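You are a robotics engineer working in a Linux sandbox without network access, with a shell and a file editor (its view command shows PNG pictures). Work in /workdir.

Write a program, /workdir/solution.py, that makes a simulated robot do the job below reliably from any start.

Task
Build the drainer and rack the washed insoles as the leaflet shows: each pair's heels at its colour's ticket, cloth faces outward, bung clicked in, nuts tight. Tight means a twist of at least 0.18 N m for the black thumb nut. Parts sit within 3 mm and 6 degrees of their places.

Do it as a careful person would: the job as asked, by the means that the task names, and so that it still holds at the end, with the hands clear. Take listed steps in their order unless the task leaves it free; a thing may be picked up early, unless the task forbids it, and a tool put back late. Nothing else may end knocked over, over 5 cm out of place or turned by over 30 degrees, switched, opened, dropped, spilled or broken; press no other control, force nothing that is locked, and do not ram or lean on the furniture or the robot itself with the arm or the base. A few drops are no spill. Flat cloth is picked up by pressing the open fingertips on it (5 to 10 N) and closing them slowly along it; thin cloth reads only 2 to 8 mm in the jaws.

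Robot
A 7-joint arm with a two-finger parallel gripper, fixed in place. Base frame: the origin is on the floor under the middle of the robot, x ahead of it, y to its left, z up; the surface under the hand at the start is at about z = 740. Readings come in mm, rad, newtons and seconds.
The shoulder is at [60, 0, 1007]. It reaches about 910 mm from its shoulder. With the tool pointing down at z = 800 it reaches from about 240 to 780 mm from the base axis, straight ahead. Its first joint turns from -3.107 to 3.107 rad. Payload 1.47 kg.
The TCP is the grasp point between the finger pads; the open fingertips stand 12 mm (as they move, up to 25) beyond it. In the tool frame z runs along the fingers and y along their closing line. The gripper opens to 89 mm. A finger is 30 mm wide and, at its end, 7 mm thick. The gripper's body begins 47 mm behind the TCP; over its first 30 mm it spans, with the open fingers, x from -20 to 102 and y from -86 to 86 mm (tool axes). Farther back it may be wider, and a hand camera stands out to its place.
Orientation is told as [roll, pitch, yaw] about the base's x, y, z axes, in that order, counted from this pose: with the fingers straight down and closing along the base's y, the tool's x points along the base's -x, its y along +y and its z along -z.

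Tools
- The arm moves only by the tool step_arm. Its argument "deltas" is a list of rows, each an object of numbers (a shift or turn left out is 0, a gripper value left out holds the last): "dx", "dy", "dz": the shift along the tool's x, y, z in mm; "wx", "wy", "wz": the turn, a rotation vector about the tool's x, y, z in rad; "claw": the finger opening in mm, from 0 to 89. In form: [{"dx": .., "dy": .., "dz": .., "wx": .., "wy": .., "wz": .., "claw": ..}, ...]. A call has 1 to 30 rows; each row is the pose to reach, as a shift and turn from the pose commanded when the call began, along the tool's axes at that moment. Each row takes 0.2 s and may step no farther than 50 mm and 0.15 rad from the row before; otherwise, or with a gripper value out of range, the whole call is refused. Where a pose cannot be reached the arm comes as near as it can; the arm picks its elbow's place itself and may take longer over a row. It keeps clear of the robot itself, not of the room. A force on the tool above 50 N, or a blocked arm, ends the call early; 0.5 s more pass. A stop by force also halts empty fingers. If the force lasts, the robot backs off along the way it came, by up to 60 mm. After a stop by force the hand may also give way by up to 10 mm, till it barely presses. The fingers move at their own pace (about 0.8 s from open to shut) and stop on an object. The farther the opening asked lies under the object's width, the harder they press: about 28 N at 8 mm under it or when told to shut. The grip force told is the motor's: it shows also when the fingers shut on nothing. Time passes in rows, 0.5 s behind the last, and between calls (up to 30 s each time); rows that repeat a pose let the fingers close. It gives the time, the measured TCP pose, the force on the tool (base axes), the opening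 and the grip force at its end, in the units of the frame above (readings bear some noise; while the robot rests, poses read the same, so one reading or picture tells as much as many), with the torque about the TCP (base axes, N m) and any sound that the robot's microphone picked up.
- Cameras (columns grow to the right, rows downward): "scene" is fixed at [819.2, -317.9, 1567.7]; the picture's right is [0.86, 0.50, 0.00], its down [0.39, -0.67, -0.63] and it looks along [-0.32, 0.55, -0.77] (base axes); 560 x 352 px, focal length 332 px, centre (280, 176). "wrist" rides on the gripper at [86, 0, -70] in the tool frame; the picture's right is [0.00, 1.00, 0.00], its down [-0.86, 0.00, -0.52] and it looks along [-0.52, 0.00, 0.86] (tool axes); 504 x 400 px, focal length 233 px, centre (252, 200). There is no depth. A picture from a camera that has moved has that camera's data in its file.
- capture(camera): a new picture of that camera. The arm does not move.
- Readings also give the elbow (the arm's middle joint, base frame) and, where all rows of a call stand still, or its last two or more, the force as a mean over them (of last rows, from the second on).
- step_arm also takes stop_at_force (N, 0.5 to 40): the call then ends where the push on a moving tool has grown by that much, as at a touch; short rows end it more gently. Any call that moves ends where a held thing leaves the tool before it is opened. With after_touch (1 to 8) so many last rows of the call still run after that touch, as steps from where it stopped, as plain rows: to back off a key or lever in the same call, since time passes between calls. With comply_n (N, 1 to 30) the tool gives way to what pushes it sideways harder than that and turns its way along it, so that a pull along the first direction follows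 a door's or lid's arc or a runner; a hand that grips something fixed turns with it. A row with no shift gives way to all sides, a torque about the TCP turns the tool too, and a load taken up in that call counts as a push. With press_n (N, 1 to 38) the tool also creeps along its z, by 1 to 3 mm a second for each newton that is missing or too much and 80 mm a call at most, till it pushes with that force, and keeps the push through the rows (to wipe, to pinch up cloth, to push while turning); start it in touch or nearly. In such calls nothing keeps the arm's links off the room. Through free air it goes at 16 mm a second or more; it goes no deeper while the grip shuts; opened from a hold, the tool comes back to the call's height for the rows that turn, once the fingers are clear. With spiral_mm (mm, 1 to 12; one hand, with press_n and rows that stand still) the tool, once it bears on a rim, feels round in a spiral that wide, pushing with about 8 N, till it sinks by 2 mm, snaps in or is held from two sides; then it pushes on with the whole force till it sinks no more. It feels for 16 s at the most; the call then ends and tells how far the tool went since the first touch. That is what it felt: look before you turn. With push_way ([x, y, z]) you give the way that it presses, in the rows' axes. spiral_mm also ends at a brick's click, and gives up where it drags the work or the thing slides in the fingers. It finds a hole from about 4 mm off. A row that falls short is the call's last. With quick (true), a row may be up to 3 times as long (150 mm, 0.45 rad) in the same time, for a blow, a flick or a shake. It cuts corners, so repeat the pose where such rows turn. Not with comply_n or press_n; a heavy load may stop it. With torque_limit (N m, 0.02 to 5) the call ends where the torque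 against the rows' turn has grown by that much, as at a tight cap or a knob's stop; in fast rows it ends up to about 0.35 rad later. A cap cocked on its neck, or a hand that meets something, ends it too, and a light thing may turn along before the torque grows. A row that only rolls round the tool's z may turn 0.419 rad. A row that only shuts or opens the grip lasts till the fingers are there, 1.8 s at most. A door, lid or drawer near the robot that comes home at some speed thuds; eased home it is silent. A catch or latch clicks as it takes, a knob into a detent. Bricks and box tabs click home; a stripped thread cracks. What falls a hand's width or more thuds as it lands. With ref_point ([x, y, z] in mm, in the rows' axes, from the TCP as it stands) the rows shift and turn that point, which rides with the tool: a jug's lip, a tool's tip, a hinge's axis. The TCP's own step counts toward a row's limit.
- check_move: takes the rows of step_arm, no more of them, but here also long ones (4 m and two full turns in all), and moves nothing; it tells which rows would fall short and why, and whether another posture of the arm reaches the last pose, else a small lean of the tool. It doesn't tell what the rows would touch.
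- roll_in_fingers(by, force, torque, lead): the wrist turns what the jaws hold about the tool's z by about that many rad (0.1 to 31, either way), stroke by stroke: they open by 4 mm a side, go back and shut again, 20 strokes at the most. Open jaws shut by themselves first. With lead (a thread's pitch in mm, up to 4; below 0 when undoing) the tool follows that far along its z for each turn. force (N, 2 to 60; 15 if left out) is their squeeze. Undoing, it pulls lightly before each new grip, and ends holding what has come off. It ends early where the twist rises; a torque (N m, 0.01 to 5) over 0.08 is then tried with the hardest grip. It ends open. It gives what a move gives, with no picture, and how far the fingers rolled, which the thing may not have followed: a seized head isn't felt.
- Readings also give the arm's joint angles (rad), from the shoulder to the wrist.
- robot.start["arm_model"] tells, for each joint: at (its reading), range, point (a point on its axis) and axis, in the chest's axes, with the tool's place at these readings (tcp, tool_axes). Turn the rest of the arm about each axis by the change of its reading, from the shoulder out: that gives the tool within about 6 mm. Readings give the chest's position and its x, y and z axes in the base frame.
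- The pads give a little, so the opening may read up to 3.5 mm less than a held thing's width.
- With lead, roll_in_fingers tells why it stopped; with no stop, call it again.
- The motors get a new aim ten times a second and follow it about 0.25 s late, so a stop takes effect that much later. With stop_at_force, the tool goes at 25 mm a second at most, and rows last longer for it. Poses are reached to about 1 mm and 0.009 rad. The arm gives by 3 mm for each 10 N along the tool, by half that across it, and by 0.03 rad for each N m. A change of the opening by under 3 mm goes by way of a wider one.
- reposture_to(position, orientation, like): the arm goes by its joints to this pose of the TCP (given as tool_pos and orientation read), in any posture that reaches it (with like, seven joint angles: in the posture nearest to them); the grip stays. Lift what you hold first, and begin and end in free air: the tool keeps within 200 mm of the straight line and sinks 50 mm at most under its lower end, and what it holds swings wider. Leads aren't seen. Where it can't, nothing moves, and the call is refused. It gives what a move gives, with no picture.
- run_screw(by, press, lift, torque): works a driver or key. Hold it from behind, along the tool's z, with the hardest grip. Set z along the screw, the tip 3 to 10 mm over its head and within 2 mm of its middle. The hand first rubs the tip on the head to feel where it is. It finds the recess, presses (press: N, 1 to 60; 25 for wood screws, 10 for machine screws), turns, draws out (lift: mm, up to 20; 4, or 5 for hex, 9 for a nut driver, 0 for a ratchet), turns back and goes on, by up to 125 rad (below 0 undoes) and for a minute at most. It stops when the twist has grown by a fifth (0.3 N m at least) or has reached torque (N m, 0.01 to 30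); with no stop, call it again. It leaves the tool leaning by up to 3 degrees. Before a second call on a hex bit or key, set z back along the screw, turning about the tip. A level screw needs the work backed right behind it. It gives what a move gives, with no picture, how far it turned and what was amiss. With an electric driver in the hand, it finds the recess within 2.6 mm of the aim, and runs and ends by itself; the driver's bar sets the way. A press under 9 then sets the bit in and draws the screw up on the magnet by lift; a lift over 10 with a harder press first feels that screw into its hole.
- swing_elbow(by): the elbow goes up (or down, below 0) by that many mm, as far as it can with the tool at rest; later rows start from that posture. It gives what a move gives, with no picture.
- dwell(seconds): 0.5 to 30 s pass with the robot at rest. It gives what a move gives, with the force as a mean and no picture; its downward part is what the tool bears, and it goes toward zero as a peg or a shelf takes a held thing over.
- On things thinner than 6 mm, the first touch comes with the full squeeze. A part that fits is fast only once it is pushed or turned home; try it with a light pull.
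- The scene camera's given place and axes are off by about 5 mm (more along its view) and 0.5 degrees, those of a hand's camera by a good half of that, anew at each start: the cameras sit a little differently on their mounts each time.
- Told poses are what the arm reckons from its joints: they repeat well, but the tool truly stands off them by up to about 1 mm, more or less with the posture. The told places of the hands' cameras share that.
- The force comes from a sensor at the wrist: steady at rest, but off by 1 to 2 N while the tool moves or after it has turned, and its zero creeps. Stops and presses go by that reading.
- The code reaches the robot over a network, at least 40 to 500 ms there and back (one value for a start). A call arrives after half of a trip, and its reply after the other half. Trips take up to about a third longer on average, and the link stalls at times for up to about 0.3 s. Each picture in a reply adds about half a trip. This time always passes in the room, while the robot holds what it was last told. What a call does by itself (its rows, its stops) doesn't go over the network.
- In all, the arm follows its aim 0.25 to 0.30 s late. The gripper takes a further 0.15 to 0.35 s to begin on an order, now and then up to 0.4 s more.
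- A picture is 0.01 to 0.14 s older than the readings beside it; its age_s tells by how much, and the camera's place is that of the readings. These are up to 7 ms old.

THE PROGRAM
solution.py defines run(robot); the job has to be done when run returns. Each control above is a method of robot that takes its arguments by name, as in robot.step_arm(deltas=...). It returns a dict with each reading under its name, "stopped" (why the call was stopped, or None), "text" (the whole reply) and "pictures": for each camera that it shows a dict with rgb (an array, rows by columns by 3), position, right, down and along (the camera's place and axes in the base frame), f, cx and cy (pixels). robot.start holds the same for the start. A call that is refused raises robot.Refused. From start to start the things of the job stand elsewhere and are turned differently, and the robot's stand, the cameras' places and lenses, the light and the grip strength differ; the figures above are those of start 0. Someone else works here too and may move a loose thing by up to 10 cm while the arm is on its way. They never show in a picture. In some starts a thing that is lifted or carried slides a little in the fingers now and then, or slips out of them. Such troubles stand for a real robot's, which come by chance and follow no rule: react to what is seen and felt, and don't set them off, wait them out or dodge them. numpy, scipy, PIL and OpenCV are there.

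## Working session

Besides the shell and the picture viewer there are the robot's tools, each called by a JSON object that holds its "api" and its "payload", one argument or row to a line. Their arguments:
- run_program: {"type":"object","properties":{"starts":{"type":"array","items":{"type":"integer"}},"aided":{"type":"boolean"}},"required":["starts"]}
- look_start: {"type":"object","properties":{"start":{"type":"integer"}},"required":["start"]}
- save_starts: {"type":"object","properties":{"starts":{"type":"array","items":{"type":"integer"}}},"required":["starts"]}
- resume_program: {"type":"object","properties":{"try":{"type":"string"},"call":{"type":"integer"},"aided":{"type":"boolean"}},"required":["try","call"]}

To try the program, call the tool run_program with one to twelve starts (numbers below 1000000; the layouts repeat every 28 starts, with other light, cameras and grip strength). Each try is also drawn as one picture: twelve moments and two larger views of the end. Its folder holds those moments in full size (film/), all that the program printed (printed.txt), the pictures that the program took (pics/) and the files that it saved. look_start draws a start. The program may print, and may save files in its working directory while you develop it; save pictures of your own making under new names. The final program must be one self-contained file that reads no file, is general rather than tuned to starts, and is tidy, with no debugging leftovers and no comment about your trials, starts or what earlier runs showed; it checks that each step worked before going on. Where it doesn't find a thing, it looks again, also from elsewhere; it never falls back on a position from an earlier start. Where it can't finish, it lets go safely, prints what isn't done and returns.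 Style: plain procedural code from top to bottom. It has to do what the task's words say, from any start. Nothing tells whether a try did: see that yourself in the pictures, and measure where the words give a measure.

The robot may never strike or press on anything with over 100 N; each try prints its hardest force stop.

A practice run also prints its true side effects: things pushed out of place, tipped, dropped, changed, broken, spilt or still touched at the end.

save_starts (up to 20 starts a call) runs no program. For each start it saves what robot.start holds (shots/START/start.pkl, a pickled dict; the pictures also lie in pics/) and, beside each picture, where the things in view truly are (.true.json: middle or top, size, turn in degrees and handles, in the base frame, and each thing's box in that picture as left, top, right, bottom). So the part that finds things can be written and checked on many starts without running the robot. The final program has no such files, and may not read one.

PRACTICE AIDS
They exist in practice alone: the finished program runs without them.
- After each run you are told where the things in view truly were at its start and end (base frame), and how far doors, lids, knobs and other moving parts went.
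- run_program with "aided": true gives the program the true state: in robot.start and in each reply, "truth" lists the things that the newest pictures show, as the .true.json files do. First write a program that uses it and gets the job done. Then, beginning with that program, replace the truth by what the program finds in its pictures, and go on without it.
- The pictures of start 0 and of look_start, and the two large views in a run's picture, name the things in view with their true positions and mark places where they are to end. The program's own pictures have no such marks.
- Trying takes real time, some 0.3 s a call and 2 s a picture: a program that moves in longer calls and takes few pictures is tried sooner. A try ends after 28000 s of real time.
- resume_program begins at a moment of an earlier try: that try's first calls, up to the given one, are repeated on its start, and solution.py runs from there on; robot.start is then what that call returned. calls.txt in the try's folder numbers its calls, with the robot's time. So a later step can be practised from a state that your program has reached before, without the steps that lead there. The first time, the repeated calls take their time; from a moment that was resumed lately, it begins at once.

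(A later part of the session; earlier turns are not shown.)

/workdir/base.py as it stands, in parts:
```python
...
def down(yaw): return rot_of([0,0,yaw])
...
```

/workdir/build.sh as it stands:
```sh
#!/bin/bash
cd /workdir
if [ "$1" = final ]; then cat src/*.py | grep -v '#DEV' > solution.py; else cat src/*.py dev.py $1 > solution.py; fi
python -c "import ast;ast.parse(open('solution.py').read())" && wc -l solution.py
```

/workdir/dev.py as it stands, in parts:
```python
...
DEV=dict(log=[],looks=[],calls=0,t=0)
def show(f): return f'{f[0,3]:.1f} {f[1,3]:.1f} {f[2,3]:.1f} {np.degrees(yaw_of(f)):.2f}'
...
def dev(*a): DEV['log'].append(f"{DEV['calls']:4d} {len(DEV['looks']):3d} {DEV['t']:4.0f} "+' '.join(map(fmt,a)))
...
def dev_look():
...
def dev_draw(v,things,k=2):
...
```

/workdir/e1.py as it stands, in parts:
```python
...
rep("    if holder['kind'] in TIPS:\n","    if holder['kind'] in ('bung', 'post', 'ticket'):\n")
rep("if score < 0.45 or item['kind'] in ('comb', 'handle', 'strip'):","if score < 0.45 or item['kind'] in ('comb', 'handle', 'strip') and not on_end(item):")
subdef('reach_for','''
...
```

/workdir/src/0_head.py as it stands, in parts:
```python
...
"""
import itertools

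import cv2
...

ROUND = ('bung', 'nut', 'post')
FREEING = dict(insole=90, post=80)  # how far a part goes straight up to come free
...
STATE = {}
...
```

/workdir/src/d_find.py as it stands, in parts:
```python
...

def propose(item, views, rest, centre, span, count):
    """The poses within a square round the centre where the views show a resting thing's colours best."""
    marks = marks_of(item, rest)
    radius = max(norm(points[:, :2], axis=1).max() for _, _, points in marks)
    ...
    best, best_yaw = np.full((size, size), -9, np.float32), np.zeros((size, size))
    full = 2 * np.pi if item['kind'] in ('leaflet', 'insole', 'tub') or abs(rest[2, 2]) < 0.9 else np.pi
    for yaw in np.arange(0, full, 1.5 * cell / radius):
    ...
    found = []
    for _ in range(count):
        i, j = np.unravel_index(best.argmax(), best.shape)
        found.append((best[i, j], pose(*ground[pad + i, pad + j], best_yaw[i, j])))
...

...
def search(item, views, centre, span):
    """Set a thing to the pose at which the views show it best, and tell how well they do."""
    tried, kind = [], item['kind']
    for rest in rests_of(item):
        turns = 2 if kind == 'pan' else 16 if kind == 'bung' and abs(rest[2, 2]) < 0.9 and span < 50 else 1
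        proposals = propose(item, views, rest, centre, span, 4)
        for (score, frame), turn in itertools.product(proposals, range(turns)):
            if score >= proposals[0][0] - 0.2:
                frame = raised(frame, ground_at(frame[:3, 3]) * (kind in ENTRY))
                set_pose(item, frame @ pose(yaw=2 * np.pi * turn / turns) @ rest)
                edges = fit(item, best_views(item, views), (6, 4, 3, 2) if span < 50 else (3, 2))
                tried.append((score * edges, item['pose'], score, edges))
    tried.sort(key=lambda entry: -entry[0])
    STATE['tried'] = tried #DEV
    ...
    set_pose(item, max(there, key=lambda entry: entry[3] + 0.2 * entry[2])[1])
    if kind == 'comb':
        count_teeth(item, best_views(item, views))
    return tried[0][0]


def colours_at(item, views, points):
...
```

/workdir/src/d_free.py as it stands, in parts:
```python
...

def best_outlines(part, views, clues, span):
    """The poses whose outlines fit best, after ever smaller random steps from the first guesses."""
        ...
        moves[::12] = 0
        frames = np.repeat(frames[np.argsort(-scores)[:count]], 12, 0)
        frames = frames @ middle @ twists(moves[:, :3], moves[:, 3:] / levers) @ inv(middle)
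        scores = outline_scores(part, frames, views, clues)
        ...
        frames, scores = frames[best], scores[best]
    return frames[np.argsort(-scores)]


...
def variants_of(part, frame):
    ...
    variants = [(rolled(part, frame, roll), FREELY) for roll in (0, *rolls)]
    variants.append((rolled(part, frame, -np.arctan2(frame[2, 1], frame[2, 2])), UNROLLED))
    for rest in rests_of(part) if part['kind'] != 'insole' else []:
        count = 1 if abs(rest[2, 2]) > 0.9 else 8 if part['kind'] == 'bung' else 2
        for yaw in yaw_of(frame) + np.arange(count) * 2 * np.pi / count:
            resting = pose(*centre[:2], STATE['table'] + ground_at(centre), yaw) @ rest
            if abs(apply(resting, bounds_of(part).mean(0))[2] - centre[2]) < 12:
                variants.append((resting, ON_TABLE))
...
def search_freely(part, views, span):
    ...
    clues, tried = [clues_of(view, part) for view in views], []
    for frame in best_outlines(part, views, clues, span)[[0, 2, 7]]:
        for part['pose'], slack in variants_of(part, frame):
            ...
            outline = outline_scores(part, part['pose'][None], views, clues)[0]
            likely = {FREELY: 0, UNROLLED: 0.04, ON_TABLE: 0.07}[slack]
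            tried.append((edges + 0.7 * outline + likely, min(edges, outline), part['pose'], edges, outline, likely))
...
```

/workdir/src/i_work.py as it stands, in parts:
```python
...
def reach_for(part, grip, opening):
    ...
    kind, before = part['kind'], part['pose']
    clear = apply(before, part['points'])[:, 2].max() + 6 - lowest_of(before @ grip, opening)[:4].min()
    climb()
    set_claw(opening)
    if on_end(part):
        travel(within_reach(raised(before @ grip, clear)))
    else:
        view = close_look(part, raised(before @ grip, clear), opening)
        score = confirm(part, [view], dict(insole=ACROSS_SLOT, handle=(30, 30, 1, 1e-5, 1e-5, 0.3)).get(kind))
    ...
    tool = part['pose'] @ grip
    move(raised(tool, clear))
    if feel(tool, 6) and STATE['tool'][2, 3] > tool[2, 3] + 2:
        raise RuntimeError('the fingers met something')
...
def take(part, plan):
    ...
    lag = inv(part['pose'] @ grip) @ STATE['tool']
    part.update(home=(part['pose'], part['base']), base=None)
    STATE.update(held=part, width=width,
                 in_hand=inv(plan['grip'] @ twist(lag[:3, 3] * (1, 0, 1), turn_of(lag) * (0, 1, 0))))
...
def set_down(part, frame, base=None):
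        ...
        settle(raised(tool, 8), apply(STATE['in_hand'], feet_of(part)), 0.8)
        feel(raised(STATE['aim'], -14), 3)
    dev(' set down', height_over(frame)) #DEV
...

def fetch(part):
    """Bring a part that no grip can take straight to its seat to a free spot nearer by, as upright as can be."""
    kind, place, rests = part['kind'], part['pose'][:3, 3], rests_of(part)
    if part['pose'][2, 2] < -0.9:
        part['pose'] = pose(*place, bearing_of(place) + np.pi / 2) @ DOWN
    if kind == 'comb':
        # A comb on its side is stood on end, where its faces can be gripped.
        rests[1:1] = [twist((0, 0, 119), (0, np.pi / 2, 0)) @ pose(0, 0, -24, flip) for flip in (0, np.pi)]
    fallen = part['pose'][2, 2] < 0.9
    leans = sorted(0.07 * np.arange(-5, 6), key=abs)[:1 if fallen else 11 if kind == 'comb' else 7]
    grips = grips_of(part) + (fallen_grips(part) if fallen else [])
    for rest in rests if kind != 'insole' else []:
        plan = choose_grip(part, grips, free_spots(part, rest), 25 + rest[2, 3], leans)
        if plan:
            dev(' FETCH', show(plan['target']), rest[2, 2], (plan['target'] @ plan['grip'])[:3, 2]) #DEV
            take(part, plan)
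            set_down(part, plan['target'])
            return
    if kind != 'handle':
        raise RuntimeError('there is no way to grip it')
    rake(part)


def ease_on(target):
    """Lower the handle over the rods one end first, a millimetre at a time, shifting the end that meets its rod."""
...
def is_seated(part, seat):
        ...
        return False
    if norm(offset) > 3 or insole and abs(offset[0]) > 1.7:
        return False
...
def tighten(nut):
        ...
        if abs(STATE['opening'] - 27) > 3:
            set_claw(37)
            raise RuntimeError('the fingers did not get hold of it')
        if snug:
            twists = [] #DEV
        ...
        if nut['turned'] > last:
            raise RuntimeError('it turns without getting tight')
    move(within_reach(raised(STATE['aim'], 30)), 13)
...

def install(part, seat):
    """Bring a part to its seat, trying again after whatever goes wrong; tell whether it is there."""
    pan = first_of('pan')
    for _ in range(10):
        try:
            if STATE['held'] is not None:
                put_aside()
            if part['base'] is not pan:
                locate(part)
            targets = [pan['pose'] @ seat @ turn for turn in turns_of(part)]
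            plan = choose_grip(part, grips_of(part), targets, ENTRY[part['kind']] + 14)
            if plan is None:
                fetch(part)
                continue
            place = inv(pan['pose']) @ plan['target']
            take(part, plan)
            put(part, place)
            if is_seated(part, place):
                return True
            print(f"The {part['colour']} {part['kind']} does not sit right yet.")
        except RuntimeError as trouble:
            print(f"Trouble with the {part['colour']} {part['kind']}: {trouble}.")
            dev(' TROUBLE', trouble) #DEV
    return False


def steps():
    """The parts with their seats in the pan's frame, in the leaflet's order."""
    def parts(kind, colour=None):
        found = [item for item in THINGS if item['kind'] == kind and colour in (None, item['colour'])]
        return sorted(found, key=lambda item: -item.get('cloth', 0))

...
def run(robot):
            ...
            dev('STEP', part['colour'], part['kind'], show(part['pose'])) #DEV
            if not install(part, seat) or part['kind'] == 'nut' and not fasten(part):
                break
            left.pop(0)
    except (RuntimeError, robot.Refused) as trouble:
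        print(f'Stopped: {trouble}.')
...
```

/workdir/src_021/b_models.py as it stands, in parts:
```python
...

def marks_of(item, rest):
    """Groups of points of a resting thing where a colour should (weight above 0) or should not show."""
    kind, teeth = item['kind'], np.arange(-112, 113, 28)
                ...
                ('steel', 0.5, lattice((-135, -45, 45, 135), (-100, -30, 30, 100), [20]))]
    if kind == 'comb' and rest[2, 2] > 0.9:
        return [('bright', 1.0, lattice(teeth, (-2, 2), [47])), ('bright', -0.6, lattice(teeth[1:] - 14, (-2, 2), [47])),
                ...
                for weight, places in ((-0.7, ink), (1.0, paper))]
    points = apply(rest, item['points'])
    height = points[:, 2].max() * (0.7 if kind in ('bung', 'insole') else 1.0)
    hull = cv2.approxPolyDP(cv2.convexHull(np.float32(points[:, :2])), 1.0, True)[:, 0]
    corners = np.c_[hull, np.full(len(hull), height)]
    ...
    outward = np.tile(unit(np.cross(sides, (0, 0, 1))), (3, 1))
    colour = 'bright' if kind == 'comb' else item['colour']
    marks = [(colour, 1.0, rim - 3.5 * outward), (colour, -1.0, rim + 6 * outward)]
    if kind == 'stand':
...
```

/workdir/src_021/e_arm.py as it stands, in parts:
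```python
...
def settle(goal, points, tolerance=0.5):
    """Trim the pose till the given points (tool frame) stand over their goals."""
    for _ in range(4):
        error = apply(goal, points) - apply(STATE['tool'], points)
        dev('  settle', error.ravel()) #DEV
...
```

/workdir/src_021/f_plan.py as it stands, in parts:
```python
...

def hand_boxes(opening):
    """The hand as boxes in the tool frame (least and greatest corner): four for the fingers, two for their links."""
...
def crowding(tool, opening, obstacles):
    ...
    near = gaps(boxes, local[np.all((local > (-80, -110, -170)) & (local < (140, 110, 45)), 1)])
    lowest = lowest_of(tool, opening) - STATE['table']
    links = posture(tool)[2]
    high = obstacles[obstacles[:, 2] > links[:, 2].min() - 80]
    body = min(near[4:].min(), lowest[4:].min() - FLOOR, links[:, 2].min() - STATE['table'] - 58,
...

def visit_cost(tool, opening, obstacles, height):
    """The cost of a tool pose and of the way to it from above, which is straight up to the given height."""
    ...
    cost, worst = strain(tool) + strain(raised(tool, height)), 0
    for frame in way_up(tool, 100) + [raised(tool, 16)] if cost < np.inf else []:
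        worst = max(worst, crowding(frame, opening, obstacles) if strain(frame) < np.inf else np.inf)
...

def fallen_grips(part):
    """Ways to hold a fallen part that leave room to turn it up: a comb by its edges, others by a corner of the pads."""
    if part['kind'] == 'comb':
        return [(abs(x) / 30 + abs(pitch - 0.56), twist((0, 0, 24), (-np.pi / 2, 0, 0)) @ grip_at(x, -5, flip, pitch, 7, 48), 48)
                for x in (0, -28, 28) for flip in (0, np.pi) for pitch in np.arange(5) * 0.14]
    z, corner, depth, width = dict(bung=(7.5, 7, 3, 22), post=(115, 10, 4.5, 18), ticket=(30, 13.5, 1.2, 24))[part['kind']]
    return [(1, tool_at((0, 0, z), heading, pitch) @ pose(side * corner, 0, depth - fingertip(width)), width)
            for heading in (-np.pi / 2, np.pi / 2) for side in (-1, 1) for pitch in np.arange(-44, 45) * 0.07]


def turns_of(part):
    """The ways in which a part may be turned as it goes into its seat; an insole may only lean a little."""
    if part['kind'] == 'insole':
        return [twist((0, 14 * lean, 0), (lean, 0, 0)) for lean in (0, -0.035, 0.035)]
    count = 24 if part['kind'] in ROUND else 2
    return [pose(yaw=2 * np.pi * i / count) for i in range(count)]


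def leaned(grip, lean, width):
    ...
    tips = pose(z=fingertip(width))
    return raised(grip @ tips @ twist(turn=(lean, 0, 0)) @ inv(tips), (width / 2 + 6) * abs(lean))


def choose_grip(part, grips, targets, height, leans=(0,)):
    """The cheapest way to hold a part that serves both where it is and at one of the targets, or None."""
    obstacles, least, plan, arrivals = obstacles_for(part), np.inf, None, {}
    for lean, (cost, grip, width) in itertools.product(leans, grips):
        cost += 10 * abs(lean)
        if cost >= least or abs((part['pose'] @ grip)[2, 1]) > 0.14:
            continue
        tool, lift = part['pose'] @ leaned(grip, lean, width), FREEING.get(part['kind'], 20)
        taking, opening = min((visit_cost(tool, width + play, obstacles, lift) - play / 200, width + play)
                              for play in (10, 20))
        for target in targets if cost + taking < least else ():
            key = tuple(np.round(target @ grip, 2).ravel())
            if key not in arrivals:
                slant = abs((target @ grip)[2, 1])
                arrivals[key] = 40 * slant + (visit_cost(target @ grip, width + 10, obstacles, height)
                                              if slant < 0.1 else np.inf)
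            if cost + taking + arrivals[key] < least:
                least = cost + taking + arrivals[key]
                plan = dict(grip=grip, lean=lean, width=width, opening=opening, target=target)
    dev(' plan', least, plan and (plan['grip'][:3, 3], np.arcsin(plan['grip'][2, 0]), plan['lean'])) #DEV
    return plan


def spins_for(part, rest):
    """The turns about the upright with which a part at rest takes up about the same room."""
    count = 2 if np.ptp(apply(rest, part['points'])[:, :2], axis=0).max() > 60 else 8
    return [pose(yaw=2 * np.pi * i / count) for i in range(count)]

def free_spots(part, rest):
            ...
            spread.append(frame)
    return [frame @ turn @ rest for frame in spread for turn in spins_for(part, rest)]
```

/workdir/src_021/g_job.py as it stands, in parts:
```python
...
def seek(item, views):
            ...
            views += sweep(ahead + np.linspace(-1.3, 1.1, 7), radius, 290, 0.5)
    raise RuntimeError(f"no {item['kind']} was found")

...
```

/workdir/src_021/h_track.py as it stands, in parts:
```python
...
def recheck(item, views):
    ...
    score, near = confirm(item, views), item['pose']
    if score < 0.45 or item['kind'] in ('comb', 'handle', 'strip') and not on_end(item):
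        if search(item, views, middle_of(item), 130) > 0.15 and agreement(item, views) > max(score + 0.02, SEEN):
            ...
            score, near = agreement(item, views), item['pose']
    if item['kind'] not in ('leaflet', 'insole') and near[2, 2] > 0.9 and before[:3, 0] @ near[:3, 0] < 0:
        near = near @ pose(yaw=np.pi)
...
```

View /workdir/v/a.png

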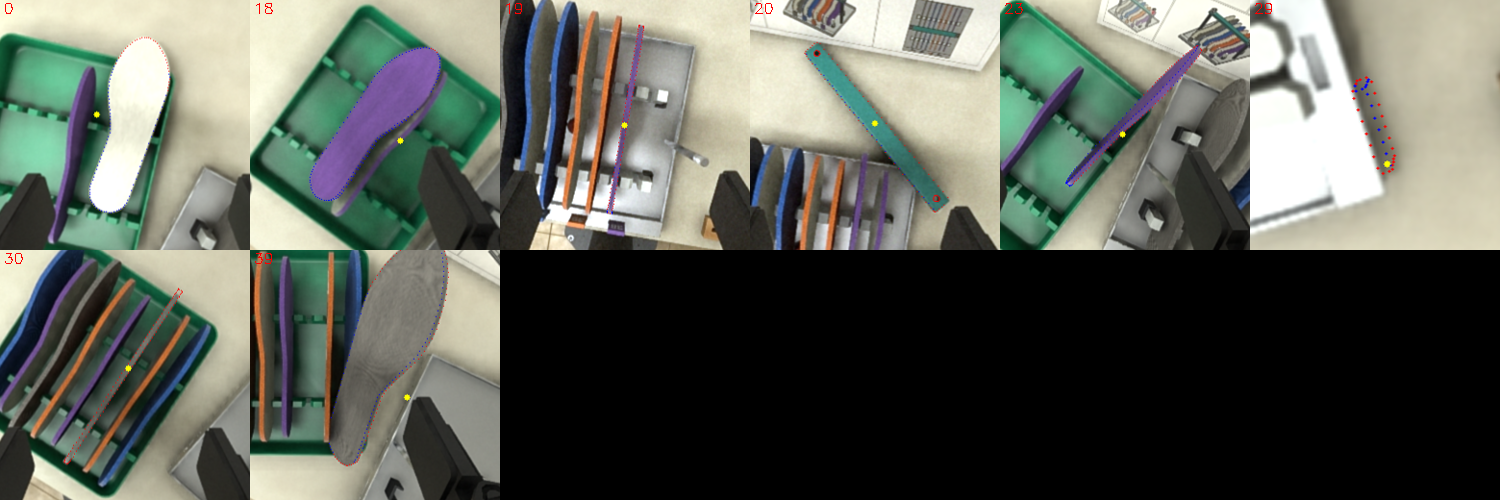

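```bash
cd /workdir && cat > e.py <<'E'
from ed import *
# finder
rep("""        frames = np.repeat(frames[np.argsort(-scores)[:count]], 12, 0)
        frames = frames @ middle @""","""        frames = np.repeat(ranked(frames, scores, middle)[:count], 12, 0)
        frames = frames @ middle @""")
rep("""    return frames[np.argsort(-scores)]
""","""    return ranked(frames, scores, middle)[:4]
""")
rep('''def best_outlines(''','''def ranked(frames, scores, middle):
    """The best of the frames first; one that lies where better ones do counts less."""
    order = np.argsort(-scores)[:1200]
    centres = (frames[order] @ middle)[:, :3, 3]
    rivals = np.tril(norm(centres[:, None] - centres, axis=2) < 15, -1).sum(1)
    return frames[order[np.argsort(0.06 * np.log1p(rivals) - scores[order])]]


def best_outlines(''')
rep("""    for frame in best_outlines(part, views, clues, span)[[0, 2, 7]]:""","""    for frame in [*best_outlines(part, views, clues, span), part['pose'], *part.get('home', ())[:1]]:""")
rep("""            likely = {FREELY: 0, UNROLLED: 0.04, ON_TABLE: 0.07}[slack]""","""            likely = {FREELY: 0, UNROLLED: 0.04, ON_TABLE: 0.07}[slack] - 0.07 * (part['pose'][2, 2] < -0.7)""")
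rep("""    variants.append((rolled(part, frame, -np.arctan2(frame[2, 1], frame[2, 2])), UNROLLED))
""","""    variants.append((rolled(part, frame, -np.arctan2(frame[2, 1], frame[2, 2])), UNROLLED))
""")
rep("""            if abs(apply(resting, bounds_of(part).mean(0))[2] - centre[2]) < 12:""","""            if -12 < centre[2] - apply(resting, bounds_of(part).mean(0))[2] < 30:""")
# upright search only
rep("def marks_of(item, rest):","def marks_of(item):")
rep("of a resting thing where","of a standing thing where")
rep("if kind == 'comb' and rest[2, 2] > 0.9:","if kind == 'comb':")
rep("""    if kind == 'comb':
        return [('bright', weight, apply(rest, lattice(xs, [7], zs))) for weight, xs, zs in
                ((1.0, teeth, (7, 20, 34)), (0.3, teeth[1:] - 14, [7]), (-0.8, teeth[1:] - 14, (20, 34)),
                 (-0.5, teeth, (-6, 54)))]
""","")
rep("""    points = apply(rest, item['points'])
    height = points[:, 2].max() * (0.7 if kind in ('bung', 'insole') else 1.0)
    hull = cv2.approxPolyDP(cv2.convexHull(np.float32(points[:, :2])), 1.0, True)[:, 0]""","""    height = size_of(item)[2] * (0.7 if kind == 'bung' else 1.0)
    hull = cv2.approxPolyDP(cv2.convexHull(np.float32(item['points'][:, :2])), 1.0, True)[:, 0]""")
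rep("""    colour = 'bright' if kind == 'comb' else item['colour']
    marks = [(colour, 1.0, rim - 3.5 * outward), (colour, -1.0, rim + 6 * outward)]""","""    marks = [(item['colour'], 1.0, rim - 3.5 * outward), (item['colour'], -1.0, rim + 6 * outward)]""")
rep("def propose(item, views, rest, centre, span, count):","def propose(item, views, centre, span):")
rep("show a resting thing's colours best","show a standing thing's colours best")
rep("marks = marks_of(item, rest)","marks = marks_of(item)")
rep("if item['kind'] in ('leaflet', 'insole', 'tub') or abs(rest[2, 2]) < 0.9 else","if item['kind'] in ('leaflet', 'tub') else")
rep("""    for _ in range(count):
        i, j = np.unravel""","""    for _ in range(4):
        i, j = np.unravel""")
rep("""    tried, kind = [], item['kind']
    for rest in rests_of(item):
        turns = 2 if kind == 'pan' else 16 if kind == 'bung' and abs(rest[2, 2]) < 0.9 and span < 50 else 1
        proposals = propose(item, views, rest, centre, span, 4)
        for (score, frame), turn in itertools.product(proposals, range(turns)):
            if score >= proposals[0][0] - 0.2:
                frame = raised(frame, ground_at(frame[:3, 3]) * (kind in ENTRY))
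                set_pose(item, frame @ pose(yaw=2 * np.pi * turn / turns) @ rest)
                edges = fit(item, best_views(item, views), (6, 4, 3, 2) if span < 50 else (3, 2))
                tried.append((score * edges, item['pose'], score, edges))
""","""    tried, kind, proposals = [], item['kind'], propose(item, views, centre, span)
    for (score, frame), yaw in itertools.product(proposals, (0, np.pi) if kind == 'pan' else [0]):
        if score >= proposals[0][0] - 0.2:
            set_pose(item, raised(frame, ground_at(frame[:3, 3]) * (kind in ENTRY)) @ pose(yaw=yaw))
            edges = fit(item, best_views(item, views), (3, 2))
            tried.append((score * edges, item['pose'], score, edges))
""")
rep('"""Set a thing to the pose at which the views show it best, and','"""Set a standing thing to the pose at which the views show it best, and')
subdef('ground_at','''
def ground_at(points):
    """How high the floor of the pan or the tub lies over the table, if any of the points is over one."""
    return FLOOR * any((abs(apply(inv(item['pose']), points)[..., :2]) < HOLLOW[item['kind']]).all(-1).any()
                       for item in THINGS if item['kind'] in HOLLOW)
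''')
rep("ROUND = ('bung'","HOLLOW = dict(pan=(152, 144), tub=(143, 124))  # half lengths and widths\nROUND = ('bung'")
# tracking
rep("""    if score < 0.45 or item['kind'] in ('comb', 'handle', 'strip') and not on_end(item):""","""    if score < 0.45 or item['kind'] in ('comb', 'handle', 'strip'):""")
rep("""    if item['kind'] not in ('leaflet', 'insole') and near[2, 2] > 0.9 and before""","""    if item['kind'] != 'leaflet' and before""")
subdef('locate','''
def views_round(point, offsets, heights=(245, 330)):
    """Views of a point from places that lie outward and leftward of it by the offsets."""
    return [overview(apply(pose(*point, bearing_of(point)), (*offset, 0)), heights) for offset in offsets]


def places_to_search(centre):
    """The centre, then places all over the table, the nearest first."""
    places = [apply(pose(*SHOULDER[:2], centre[2], bearing), (radius, 0, 0))
              for radius in (380, 600) for bearing in STATE['ahead'] + np.arange(-1.2, 1.2, 200 / radius)]
    places = [place for place in places if inland(place) > -40 and bearing_of(place) < MAST - 0.25]
    return [centre] + sorted(places, key=lambda place: norm(place - centre))


def trace(part):
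    """Find a loose part wherever and however it has come to lie; return the views of its surroundings."""
    before, centre, length, count = part['pose'], middle_of(part), size_of(part).max(), len(THINGS)
    try:
        for place in places_to_search(centre):
            wide = views_round(place, [(0, 0), (0, -130), (0, 130)])
            part['pose'] = pose(*place - centre) @ before
            score = search_freely(part, wide, 140 + length / 3)
            dev(' trace', place[:2], STATE['tried'][0][3:], middle_of(part)) #DEV
            if score > 0.18 and inland(middle_of(part)) > -150:
                heights = (100, 150, 245, 330) if length < 50 else (200, 245, 330)
                close = views_round(middle_of(part), [(0, -90), (0, 90), (-70, 0)], heights)
                score = search_freely(part, close + wide[:1], 20 + length / 2)
                dev(' close', STATE['tried'][0][3:], middle_of(part), part['pose'][2, :3]); dev_draw(close[-1], [part]) #DEV
                if score > SEEN:
                    set_top_end(part, close, before)
                    return wide
                # What only looked like the part stands in the list for now, so that it is not found again.
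                THINGS.append(dict(model(part['kind'], part['colour']), pose=part['pose']))
    finally:
        del THINGS[count:]
    part['pose'] = before
    raise LookupError(f"the {part['colour']} {part['kind']} was not found again")


def find_again(item):
    """Look for a standing thing from both sides of its place, then all over the table."""
    views = views_round(middle_of(item), [(0, -130), (0, 130)])
    if not recheck(item, views):
        seek(item, sweep(STATE['ahead'] + np.linspace(-1.1, 0.9, 6), 500, 290, 0.5))
        views = [overview(middle_of(item))]
        if not recheck(item, views):
            raise RuntimeError(f"the {item['kind']} was not found again")
    return views


def locate(part, disturbed=False):
    """Look whether a part, and what stands near it, is still in its place; find it again if not."""
    holder = part['base'] or part
    before, loose = holder['pose'], holder['kind'] in ENTRY
    views = [] if loose and (disturbed or part['kind'] == 'bung') else [overview(middle_of(part))]
    if not (views and recheck(holder, views)):
        views = trace(part) if loose else find_again(holder)
    for item in others_than(holder):
        near = norm((apply(item['pose'], item['points']) - middle_of(part))[:, :2], axis=1).min()
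        if item['base'] is None and item is not STATE['held'] and near < 200:
            recheck(item, views)
    if holder['kind'] == 'tub' and shift_since(holder, before) > 1:
        views = look_into(holder)
        for insole in [item for item in THINGS if item['base'] is holder]:
            confirm(insole, views, IN_SLOT)
''')
rep("""    raise RuntimeError(f"no {item['kind']} was found")""","""    raise LookupError(f"no {item['kind']} was found")""")
rep("except (RuntimeError, robot.Refused) as trouble:","except (LookupError, RuntimeError, robot.Refused) as trouble:")
# planning
rep("""    lowest = lowest_of(tool, opening) - STATE['table']
    links""","""    lowest = lowest_of(tool, opening) - STATE['table']
    lowest[:4] -= ground_at(apply(tool, lattice((-15, 15), (-opening / 2 - 8, opening / 2 + 8), [fingertip(opening)])))
    links""")
rep('''def visit_cost(''','''def backed(tool, distance):
    """The tool drawn back along its pads, as nearly upward as they allow."""
    slope = tool[2, 1]
    return pose(*distance * unit((0, 0, 1) - slope * tool[:3, 1] - slope ** 2 * tool[:3, 2])) @ tool


def visit_cost(''')
rep("""    for frame in way_up(tool, 100) + [raised(tool, 16)] if cost < np.inf else []:""","""    for frame in [tool, backed(tool, 16)] + way_up(backed(tool, 32), 100) if cost < np.inf else []:""")
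subdef('fallen_grips','''
def fallen_grips(part):
    """More ways to hold a fallen part, from all round; a corner of the pads leaves room to turn it up."""
    # Each spot: cost, the point gripped, the axis of closing, the width, and how far it is from the pads' middle and tip.
    spots = dict(bung=[(0, (0, 0, 7.5), 0, 22, 7, 3)],
                 nut=[(0, (0, 0, z), 0, 27, 4.5, 1) for z in (2.7, 10)] + [(0, (0, 0, 6.3), 0, 27, 0, 3.5)],
                 post=[(abs(z - 115) / 100, (0, 0, z), 0, 18, 10, 4.5) for z in (115, 90, 65, 40, 15)],
                 ticket=[(0, (0, 0, 30), 0, 24, 13.5, 1.2), (1, (0, 0, 10), 0, 24, 10, 1.2), (1, (0, 0, 20), 2, 40, 6, 1.2)],
                 comb=[(abs(x) / 40, (x, 0, 24), axis, width, corner, 5) for x in range(-112, 113, 28)
                       for axis, width, corner in ((2, 48, 0), (2, 48, 10), (1, 14, 0))],
                 handle=[(abs(x) / 60, (x, 0, 6), axis, width, 0, 4) for x in range(-120, 121, 30)
                         for axis, width in ((1, 26), (2, 12))]).get(part['kind'], [])
    across = pose(yaw=np.pi / 2), np.eye(4), twist(turn=(np.pi / 2, 0, 0))
    return [(1 + cost, pose(*point) @ across[axis] @ tool_at((0, 0, 0), flip, pitch)
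             @ pose(side, 0, depth - fingertip(width)), width) for cost, point, axis, width, corner, depth in spots
            for flip in (0, np.pi) for side in {-corner, corner} for pitch in np.arange(-44, 44) * np.pi / 44]
''')
rep("""        cost += 10 * abs(lean)
        if cost >= least or abs((part['pose'] @ grip)[2, 1]) > 0.14:
            continue
        tool, lift = part['pose'] @ leaned(grip, lean, width), FREEING.get(part['kind'], 20)
        taking, opening = min((visit_cost(tool, width + play, obstacles, lift) - play / 200, width + play)
                              for play in (10, 20))""","""        cost += 10 * abs(lean) + 3 * abs((part['pose'] @ grip)[2, 1])
        if cost >= least:
            continue
        tool, lift = part['pose'] @ leaned(grip, lean, width), FREEING.get(part['kind'], 20)
        if lowest_of(tool, width).min() < STATE['table'] or crowding(tool, width, obstacles) == np.inf:
            continue
        taking, opening = min((visit_cost(tool, width + play, obstacles, lift) + tightness, width + play)
                              for play, tightness in ((5, 1), (10, 0.05), (20, 0)))""")
rep("""                slant = abs((target @ grip)[2, 1])
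                arrivals[key] = 40 * slant + (visit_cost(target @ grip, width + 10, obstacles, height)
                                              if slant < 0.1 else np.inf)""","""                arrivals[key] = 40 * abs((target @ grip)[2, 1]) + visit_cost(target @ grip, width + 10, obstacles, height)""")
rep("""    return [frame @ turn @ rest for frame in spread for turn in spins_for(part, rest)]""","""    spots = [frame @ turn @ rest for frame in spread for turn in spins_for(part, rest)]
    # A small part that lies with its top toward the robot is the easiest to turn up.
    return [spot for spot in spots if part['kind'] in HALF_SPAN
            or spot[:2, 2] @ unit((SHOULDER - spot[:3, 3])[:2]) > 0.7 * norm(spot[:2, 2]) - 0.01]""")
# work
rep("""    clear = apply(before, part['points'])[:, 2].max() + 6 - lowest_of(before @ grip, opening)[:4].min()
""","""    jaws = np.array([[(-15, -opening / 2 - 9, -30), (15, opening / 2 + 9, fingertip(opening))]])
    clear = next(back for back in itertools.count(10, 2)
                 if gaps(jaws, apply(inv(backed(before @ grip, back)) @ before, part['points']))[0] > 6)
""")
rep("travel(within_reach(raised(before @ grip, clear)))","travel(within_reach(backed(before @ grip, clear)))")
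rep("close_look(part, raised(before @ grip, clear), opening)","close_look(part, backed(before @ grip, clear), opening)")
rep("""    move(raised(tool, clear))
    if feel(tool, 6) and STATE['tool'][2, 3] > tool[2, 3] + 2:""","""    move(backed(tool, clear))
    if feel(tool, 6) and norm((STATE['tool'] - tool)[:3, 3]) > 2.5:""")
rep("""    if on_end(part):
        travel(""","""    if on_end(part) or kind == 'nut' and part['base']:
        travel(""")
rep("""    part.update(home=(part['pose'], part['base']), base=None)
""","""    if part['base'] or part['kind'] != 'insole' or 'home' not in part:
        part['home'] = part['pose'], part['base']
    part['base'] = None
""")
rep("feel(raised(STATE['aim'], -14), 3)","feel(raised(STATE['aim'], -22), 3)")
subdef('rake','''
def pushes_of(part):
    """Ways to push a part to where it has more room or is nearer, best first: a frame with x against the push, and how far."""
    obstacles, points, centre, pushes = obstacles_for(part), apply(part['pose'], part['points']), middle_of(part), []
    for yaw in np.arange(0, 12, 3 if size_of(part).max() > 50 else 1) * np.pi / 6:
        frame = pose(*centre[:2], points[:, 2].min(), yaw_of(part['pose']) + yaw)
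        local, near = apply(inv(frame), points), apply(inv(frame), obstacles)
        low, high = local.min(0), local.max(0)
        ahead = near[(near[:, 0] < low[0] + 3) & (near[:, 1] > low[1] + 2) & (near[:, 1] < high[1] - 2), 0]
        waist = np.clip([[low, high]], -35, 35) + [[(0, 0, -9), (0, 0, 999)]]
        for distance in np.arange(20, min(low[0] - ahead.max(initial=-999) - 8, 161), 10):
            goal = apply(frame, (-distance, 0, 0))
            if inland(goal) > min(inland(centre), 20):
                room = min(gaps(waist, near + (distance, 0, 0))[0], 25)
                pushes.append((room - max(norm((goal - SHOULDER)[:2]), 680) / 4 - distance / 20, frame, distance))
    return [push[1:] for push in sorted(pushes, key=lambda push: -push[0])]


def nudge(part):
    """Push a part that no grip can reach along the ground, with the fingertips behind it."""
    obstacles, points = obstacles_for(part), apply(part['pose'], part['points'])
    for frame, distance in pushes_of(part):
        side = int(apply(inv(frame), points)[:, 1].max() / 40)
        for along, heading, pitch in lattice(sorted(range(-side, side + 1), key=abs), (0, 3.14, 1.57, -1.57, 0.4, -0.4),
                                             np.arange(10) / 10):
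            tool = frame @ tool_at((0, 40 * along, 2), heading, pitch) @ pose(15 * (pitch > 0), 0, -fingertip(4))
            while gaps(hand_boxes(4), apply(inv(tool), points)).min() < 5:
                tool = pose(*2 * frame[:3, 0]) @ tool
            path = [pose(*-push * frame[:3, 0]) @ tool for push in np.linspace(0, distance + 5, 6)]
            if all(visit_cost(step, 4, obstacles, 20) < np.inf for step in path):
                dev(' NUDGE', -distance * frame[:2, 0], along, heading, pitch) #DEV
                climb()
                set_claw(4)
                travel(raised(tool, 20))
                if not feel(tool, 4):
                    feel(path[-1], 5)
                move(raised(STATE['aim'], 20))
                return
    raise LookupError(f"no way to grip the {part['colour']} {part['kind']} was found")
''')
subdef('fetch','''
def fetch(part):
    """Bring a part that no grip can take straight to its seat to a free spot nearer by, as upright as can be."""
    kind, rests = part['kind'], rests_of(part)
    if kind in ROUND and part['pose'][2, 2] < -0.99:
        part['pose'] = pose(*part['pose'][:3, 3], bearing_of(part['pose'][:3, 3]) + np.pi / 2) @ DOWN
    if kind == 'comb':
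        # A comb on its side is stood on end, where its faces can be gripped.
        rests[1:1] = [twist((0, 0, 119), (0, np.pi / 2, 0)) @ pose(0, 0, -24, flip) for flip in (0, np.pi)]
    if kind == 'handle':
        # A handle on its edge is tilted till it will fall flat.
        rests[1:] = [twist((0, 0, 13 * np.sin(1)), (1, 0, 0))]
    fallen = part['pose'][2, 2] < 0.98
    leans = sorted(0.07 * np.arange(-5, 6), key=abs)[:1 if fallen else 11 if kind == 'comb' else 7]
    grips = grips_of(part) + (fallen_grips(part) if fallen else [])
    for rest in rests:
        plan = choose_grip(part, grips, free_spots(part, rest), 25 + rest[2, 3], leans)
        if plan:
            dev(' FETCH', show(plan['target']), rest[2, 2], (plan['target'] @ plan['grip'])[:3, 2]) #DEV
            take(part, plan)
            set_down(part, plan['target'])
            return
    nudge(part)
''')
subdef('fasten','')
subdef('install','''
def install(part, seat):
    """Bring a part to its seat, trying again after whatever goes wrong; tell whether it is there."""
    pan, kind = first_of('pan'), part['kind']
    for attempt in range(12):
        try:
            if STATE['held'] is not None:
                put_aside()
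            if part['base'] is not pan:
                locate(part, attempt > 0)
            elif kind == 'nut' and part['pose'][2, 2] > 0:
                tighten(part)
                return True
            targets = [pan['pose'] @ seat @ turn for turn in turns_of(part)]
            plan = choose_grip(part, grips_of(part), targets, ENTRY[kind] + 14)
            if plan is None and kind == 'insole':
                return False
            if plan is None:
                fetch(part)
                continue
            place = inv(pan['pose']) @ plan['target']
            take(part, plan)
            put(part, place)
            # The bung was heard to click in; a nut is judged as it is tightened.
            if kind == 'bung' or kind != 'nut' and is_seated(part, place):
                return True
        except RuntimeError as trouble:
            print(f"Trouble with the {part['colour']} {kind}: {trouble}.")
            dev(' TROUBLE', trouble) #DEV
    return False
''')
rep("if not install(part, seat) or part['kind'] == 'nut' and not fasten(part):","if not install(part, seat):")
rep("""            set_claw(37)
            raise RuntimeError('the fingers did not get hold of it')""","""            set_claw(37)
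            nut['base'] = nut['base'] if nut['turned'] else None
            raise RuntimeError('the fingers did not get hold of it')""")
rep("""            raise RuntimeError('it turns without getting tight')""","""            nut.update(pose=rolled(nut, nut['pose'], np.pi), turned=0.0)
            raise RuntimeError('it turns without getting tight, so it will be tried the other way up')""")
rep("""    if norm(offset) > 3 or insole""","""    if norm(offset) > (6 if part['kind'] in ('post', 'handle') else 3) or insole""")
E
python e.py && ./build.sh; cat t11.py | head -30
```

```text
1810 solution.py
exec(open('h.py').read())
def take(p,plan): print('TAKE',(p['pose']@plan['grip'])[:3,2],DEV['log'][-2:])
def set_down(p,f): p['pose']=f
v=replay('017_start9',37);state('017_start9',37);c=[t for t in THINGS if t['kind']=='comb' and t['base'] is None][0];search(c,[v],middle_of(c),130)
pan=first_of('pan')
def go(c,seat):
  for i in range(3):
    t=time.time()
    plan=choose_grip(c,grips_of(c),[pan['pose']@seat@t for t in turns_of(c)],35)
    if plan: take(c,plan);break
    try: fetch(c)
    except RuntimeError as e: print(e);break
    print(time.time()-t)
go(c,pose(0,-60,8));c['pose']=pan['pose']@pose(0,-60,8)
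for k,seat in (('ticket',pose(-84,SLOT_Y,10)),('post',pose(ROD_X,0,8))):
  for yaw in (0,1,2,3,4,5):
    p=first_of(k);p['base']=None;p['pose']=pose(570,170,740,yaw)@rests_of(p)[1];print(k,yaw);DEV['log'][:]=[];go(p,seat)
    if k=='post' and yaw>1: break
  p['pose']=pose(570,170,0)
```

```bash
cd /workdir && export OMP_NUM_THREADS=1; (timeout 280 python t17.py "[8,9,10,27,29]" > a.txt 2>&1 &  timeout 280 python t17.py "[30,2,13,7,39]" > b.txt 2>&1; wait); cat a.txt b.txt
cat > t21.py <<'E'
__name__='x';exec(open('drops.py').read())
D=drops();res=pickle.load(open('v/res.pkl','rb'));O=[]
def take(p,plan): t=p['pose']@plan['grip'];O.append(f"take(w{plan['width']} o{plan['opening']} p{np.arctan2(t[2,0],-t[2,2]):.1f} s{t[2,1]:.1f})")
def set_down(p,f): p['pose']=f;O.append(f'down({f[2,2]:.1f},{f[2,0]:.0f})')
def climb(*a): pass
set_claw=travel=move=climb
def feel(g,f):
    if f==4: STATE['g']=g
    else: part['pose']=pose(*(g-STATE['g'])[:3,3])@part['pose'];O.append(f"nudge{np.int32((g-STATE['g'])[:2,3])}")
def go(c,seat):
  pan=first_of('pan');O[:]=[];t=time.time()
  for i in range(5):
    plan=choose_grip(c,grips_of(c),[pan['pose']@seat@t for t in turns_of(c)],ENTRY[c['kind']]+14)
    if plan: take(c,plan);O.append('OK');break
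    if c['kind']=='insole': break
    try: fetch(c)
    except LookupError as e: O.append('NONE');break
  return ' '.join(O)+' %.0fs'%(time.time()-t)
if len(sys.argv)>1:
 for k in eval(sys.argv[1]):
    d=D[k];state(d['run'],d['n']+1);part=THINGS[d['i']];pan=first_of('pan')
    for p,seat in steps():
        if p is part: break
        p.update(pose=pan['pose']@seat,base=pan)
    part['pose']=res[k]
    print(k,d['kind'],'%.0f'%np.degrees(np.arccos(min(part['pose'][2,2],1))),go(part,seat),flush=True)
E
(timeout 290 python t21.py "range(0,23)" > a.txt 2>&1 &  timeout 290 python t21.py "range(23,45)" > b.txt 2>&1; wait); cat a.txt b.txt
```

```text
8 blue ticket [0.52 0.2 ] [0.42 0.48 0.  ] 3 | [-3. -1. -1.] 9 0 2s
9 orange ticket [0.38 0.61] [0.32 0.72 0.  ] 2 | [ 1. -1. -1.] 65 66 2s
10 purple ticket [0.45 0.45] [0.46 0.59 0.07] 0 | [ 0. -0.  0.] 90 90 2s
27 white comb [0.51 0.49] [0.54 0.56 0.07] 0 | [-1. -0.  0.] 0 0 8s
29 grey ticket [0.64 0.46] [0.67 0.63 0.07] 1 | [0. 0. 0.] 90 90 2s
30 grey insole [0.36 0.35] [0.79 0.61 0.04] 107 | [-0. -0.  1.] 0 0 4s
2 black nut [0.42 0.51] [0.43 0.57 0.  ] 58 | None 78 None 2s
13 white comb [0.44 0.44] [0.62 0.53 0.04] 28 | [-0.  0. -1.] 0 0 8s
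7 grey ticket [0.53 0.54] [0.49 0.56 0.07] 0 | [ 1. -0.  0.] 90 90 2s
39 grey insole [0.2  0.47] [0.3  0.53 0.  ] 15 | [ 3. -1.  1.] 29 41 4s
0 insole 90  0s
1 handle 0 take(w26 o46 p0.0 s0.0) OK 0s
2 nut 78 NONE 6s
3 nut 0 take(w27 o47 p0.0 s-0.0) OK 1s
4 bung 23 take(w15 o35 p-0.4 s0.0) OK 1s
5 comb 0 take(w14 o34 p-0.0 s-0.0) OK 1s
6 comb 90 take(w48 o68 p-0.1 s0.0) down(0.0,-1) take(w14 o34 p-1.2 s0.0) OK 53s
7 ticket 90 take(w40 o60 p0.0 s-0.0) down(0.0,0) take(w24 o44 p0.9 s-0.0) down(1.0,0) take(w6 o26 p0.0 s0.0) OK 12s
8 ticket 9 take(w6 o26 p-0.1 s0.1) OK 0s
9 ticket 65 take(w24 o34 p0.5 s-0.3) down(1.0,0) take(w6 o26 p0.0 s0.0) OK 12s
10 ticket 90 take(w24 o44 p-0.6 s0.0) down(1.0,0) take(w6 o26 p0.0 s0.0) OK 5s
11 bung 105 take(w22 o42 p0.8 s-0.0) down(0.6,0) take(w15 o35 p0.2 s0.2) OK 13s
12 comb 4 take(w14 o34 p0.1 s-0.0) OK 0s
13 comb 0 take(w14 o34 p-0.0 s0.0) OK 0s
14 ticket 0 take(w6 o26 p0.0 s-0.0) OK 0s
15 ticket 0 take(w6 o26 p-0.0 s-0.0) OK 0s
16 ticket 0 take(w6 o26 p-0.0 s0.0) OK 0s
17 ticket 0 take(w6 o26 p-0.0 s0.0) OK 0s
18 insole 52  0s
19 insole 0 take(w6 o16 p-0.0 s-0.0) OK 1s
20 handle 5 take(w26 o46 p-0.1 s0.0) OK 1s
21 nut 0 take(w27 o47 p0.0 s-0.0) OK 2s
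22 nut 0 take(w27 o47 p0.0 s-0.0) OK 1s
23 insole 15 take(w6 o26 p0.3 s-0.0) OK 1s
24 handle 93 nudge[ 21 -13] take(w26 o36 p3.1 s-1.0) down(1.0,0) take(w26 o46 p0.0 s0.0) OK 69s
25 nut 44 take(w27 o47 p0.2 s0.0) OK 1s
26 nut 0 take(w27 o47 p-0.6 s-0.0) OK 1s
27 comb 0 take(w14 o34 p0.0 s0.0) OK 0s
28 comb 71 NONE 10s
29 ticket 90 take(w24 o44 p-0.6 s-0.0) down(1.0,0) take(w6 o26 p0.0 s0.0) OK 3s
30 insole 0 take(w6 o16 p-0.0 s0.0) OK 1s
31 post 0 take(w18 o38 p-0.0 s0.0) OK 3s
32 post 90 nudge[ 13 144] nudge[-64   6] take(w18 o38 p-0.1 s0.0) down(1.0,0) take(w18 o38 p0.0 s0.0) OK 56s
33 handle 11 NONE 11s
34 nut 0 NONE 21s
35 nut 0 take(w27 o47 p0.0 s0.0) OK 1s
36 comb 100 take(w48 o68 p0.1 s0.2) down(0.0,-1) take(w14 o34 p1.3 s-0.0) OK 58s
37 comb 76 take(w48 o58 p-0.5 s-0.2) down(0.0,-1) take(w14 o34 p1.3 s-0.0) OK 35s
38 ticket 90 take(w24 o44 p-0.0 s0.0) down(0.0,0) take(w24 o44 p0.9 s-0.0) down(1.0,0) take(w6 o26 p0.0 s0.0) OK 8s
39 insole 29 take(w6 o26 p0.4 s-0.3) OK 1s
40 post 0 take(w18 o38 p-0.0 s-0.0) OK 3s
```

```bash
cd /workdir && cat > e.py <<'E'
from ed import *
subdef('choose_grip','''
def choose_grip(part, grips, targets, height, leans=(0,)):
    """The cheapest way to hold a part that serves both where it is and at one of the targets, or None."""
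    obstacles, least, plan, lift = obstacles_for(part), np.inf, None, FREEING.get(part['kind'], 20)
    tools = [(cost + 10 * abs(lean) + 3 * abs((part['pose'] @ grip)[2, 1]), grip, width, lean)
             for cost, grip, width in grips if (part['pose'] @ grip)[2, 2] < 0.3
             and any(may_end(target @ grip, width) for target in targets) for lean in leans]
    arrivals = {}
    for cost, grip, width, lean in sorted(tools, key=lambda tool: tool[0]):
        tool = part['pose'] @ leaned(grip, lean, width)
        if cost >= least:
            break
        if lowest_of(tool, width).min() < STATE['table'] or crowding(tool, width, obstacles) == np.inf:
            continue
        taking, opening = min((visit_cost(tool, width + play, obstacles, lift) + tightness, width + play)
                              for play, tightness in ((5, 1), (10, 0.05), (20, 0)))
        for target in targets if cost + taking < least else ():
            end = target @ grip
            key = tuple(np.round(end, 2).ravel())
            if key not in arrivals:
                arrivals[key] = visit_cost(end, width + 10, obstacles, height) if may_end(end, width) else np.inf
            if cost + taking + arrivals[key] + 40 * abs(end[2, 1]) < least:
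                least = cost + taking + arrivals[key] + 40 * abs(end[2, 1])
                plan = dict(grip=grip, lean=lean, width=width, opening=opening, target=target)
    dev(' plan', least, plan and (plan['grip'][:3, 3], np.arcsin(plan['grip'][2, 0]), plan['lean'])) #DEV
    return plan
''')
rep('''def choose_grip(''','''def may_end(tool, width):
    """Whether a part might be set down with the tool so: not leaning too far, and above the table."""
    return abs(tool[2, 1]) < 0.6 and tool[2, 2] < 0.3 and lowest_of(tool, width).min() > STATE['table'] + 0.5


def choose_grip(''')
rep("""    return raised(grip @ tips @ twist(turn=(lean, 0, 0)) @ inv(tips), (width / 2 + 6) * abs(lean))""",
"""    return grip @ tips @ twist((0, 0, -min(width / 2 + 6, 16) * abs(lean)), (lean, 0, 0)) @ inv(tips)""")
rep("[:1 if fallen else 11 if kind == 'comb' else 7]","[:11 if kind == 'comb' else 7]")
rep("import itertools\n","import functools\nimport itertools\n")
rep("def hand_boxes(opening):","@functools.lru_cache\ndef hand_boxes(opening):")
E
python e.py; export OMP_NUM_THREADS=1;  (timeout 500 python t21.py "[6,7,9,11,28]" > a.txt 2>&1 &  timeout 500 python t21.py "[24,32,37]" > b.txt 2>&1; wait); cat a.txt b.txt
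```

```text
6 comb 90 take(w48 o68 p-0.1 s0.0) down(0.0,-1) take(w14 o34 p-1.2 s0.0) OK 18s
7 ticket 90 take(w40 o60 p0.0 s-0.0) down(0.0,0) take(w24 o44 p0.9 s-0.0) down(1.0,0) take(w6 o26 p0.0 s0.0) OK 12s
9 ticket 65 take(w24 o34 p0.5 s-0.3) down(1.0,0) take(w6 o26 p0.0 s0.0) OK 10s
11 bung 105 take(w22 o42 p0.8 s-0.0) down(0.6,0) take(w15 o35 p0.2 s0.2) OK 5s
28 comb 71 take(w48 o68 p0.2 s0.3) down(0.0,-1) take(w14 o34 p1.3 s-0.0) OK 26s
24 handle 93 nudge[ 21 -13] take(w26 o36 p3.1 s-1.0) down(1.0,0) take(w26 o46 p0.0 s0.0) OK 30s
32 post 90 take(w18 o28 p0.4 s-0.0) down(1.0,0) take(w18 o38 p0.0 s0.0) OK 30s
37 comb 76 take(w14 o24 p-0.5 s1.0) down(1.0,0) take(w14 o34 p0.0 s0.0) OK 5s
```

```bash
cd /workdir && cat > e.py <<'E'
from ed import *
rep("def choose_grip(part, grips, targets, height, leans=(0,)):","def choose_grip(part, grips, targets, height, leans=(0,), least=np.inf):")
rep("    obstacles, least, plan, lift = obstacles_for(part), np.inf, None,","    obstacles, plan, lift = obstacles_for(part), None,")
rep("""    for rest in rests:
        plan = choose_grip(part, grips, free_spots(part, rest), 25 + rest[2, 3], leans)""","""    for dearest, rest in itertools.product((5, np.inf), rests):
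        plan = choose_grip(part, grips, free_spots(part, rest), 25, leans, dearest)""")
E
python e.py; cat > x5.py <<'E'

# test of the recoveries: drop parts once on the way
def look():
    note(STATE['robot'].dwell(seconds=0.5));check_grip()
    r=STATE['robot'].capture(camera='wrist');picture=r['pictures']['wrist']
    if STATE['held'] is not None: STATE['held']['pose']=STATE['tool']@STATE['in_hand']
    dev_look();DEV['looks'][-1]['truth']=DEV['truth']=r.get('truth')
    return view_of(picture,STATE['tool'],STATE['opening'])
def dev_carry(path):
    if not DEV.get('drop'): return path
    DEV['drop']=False
    part=STATE['held'];k=int(DEV['rng'].integers(1,max(2,int(len(path)*0.85))))
    follow(path[:k]);part['pose']=STATE['tool']@STATE['in_hand'];STATE['held']=None
    follow(path[k:k+3],claw=STATE['width']+12)
    dev('DROP',k,len(path),middle_of(part))
    raise RuntimeError('dropped')
_trace=trace
def trace(part):
    v=_trace(part);tr=DEV['truth'];tr=tr if isinstance(tr,list) else sum(tr.values(),[])
    T=[t for t in tr if part['kind'] in t['name'] and (part['colour'] in t['name'] or part['kind'] not in('ticket','insole')) and not(part['kind']=='handle' and 'post' in t['name'])]
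    if T:
        t=min(T,key=lambda t:norm(middle_of(part)-t['centre']));dev(' ERR',np.round(middle_of(part)-t['centre']),int(np.degrees(np.arccos(min(1,part['pose'][2,2])))),t.get('tilt'))
    return v
_install=install
_print=print
def print(*a):
    if not a[0].startswith(('Trouble','The drainer')): _print(*a)
def install(part,seat):
    if 'rng' not in DEV:
        seed=int(abs(STATE['robot'].start['pictures']['wrist']['rgb'].astype(int).sum()));DEV.update(rng=np.random.default_rng(seed),step=-1,mode=seed%len(MODES))
    DEV['step']+=1
    todo=MODES[DEV['mode']]
    if DEV['step']>=todo['end'] or DEV['step'] in todo.get('skip',()): return True
    DEV['drop']=DEV['step'] in todo['drop']
    try: ok=_install(part,seat)
    except LookupError as e: dev(' GAVE UP',e);ok=False
    if not ok:
        _print('FAILED',part['colour'],part['kind']);dev(' FAILED');clear_hand()
    return True
MODES=[dict(drop=range(0,7),end=7)]
E
./build.sh x5.py
```

```text
1861 solution.py
```

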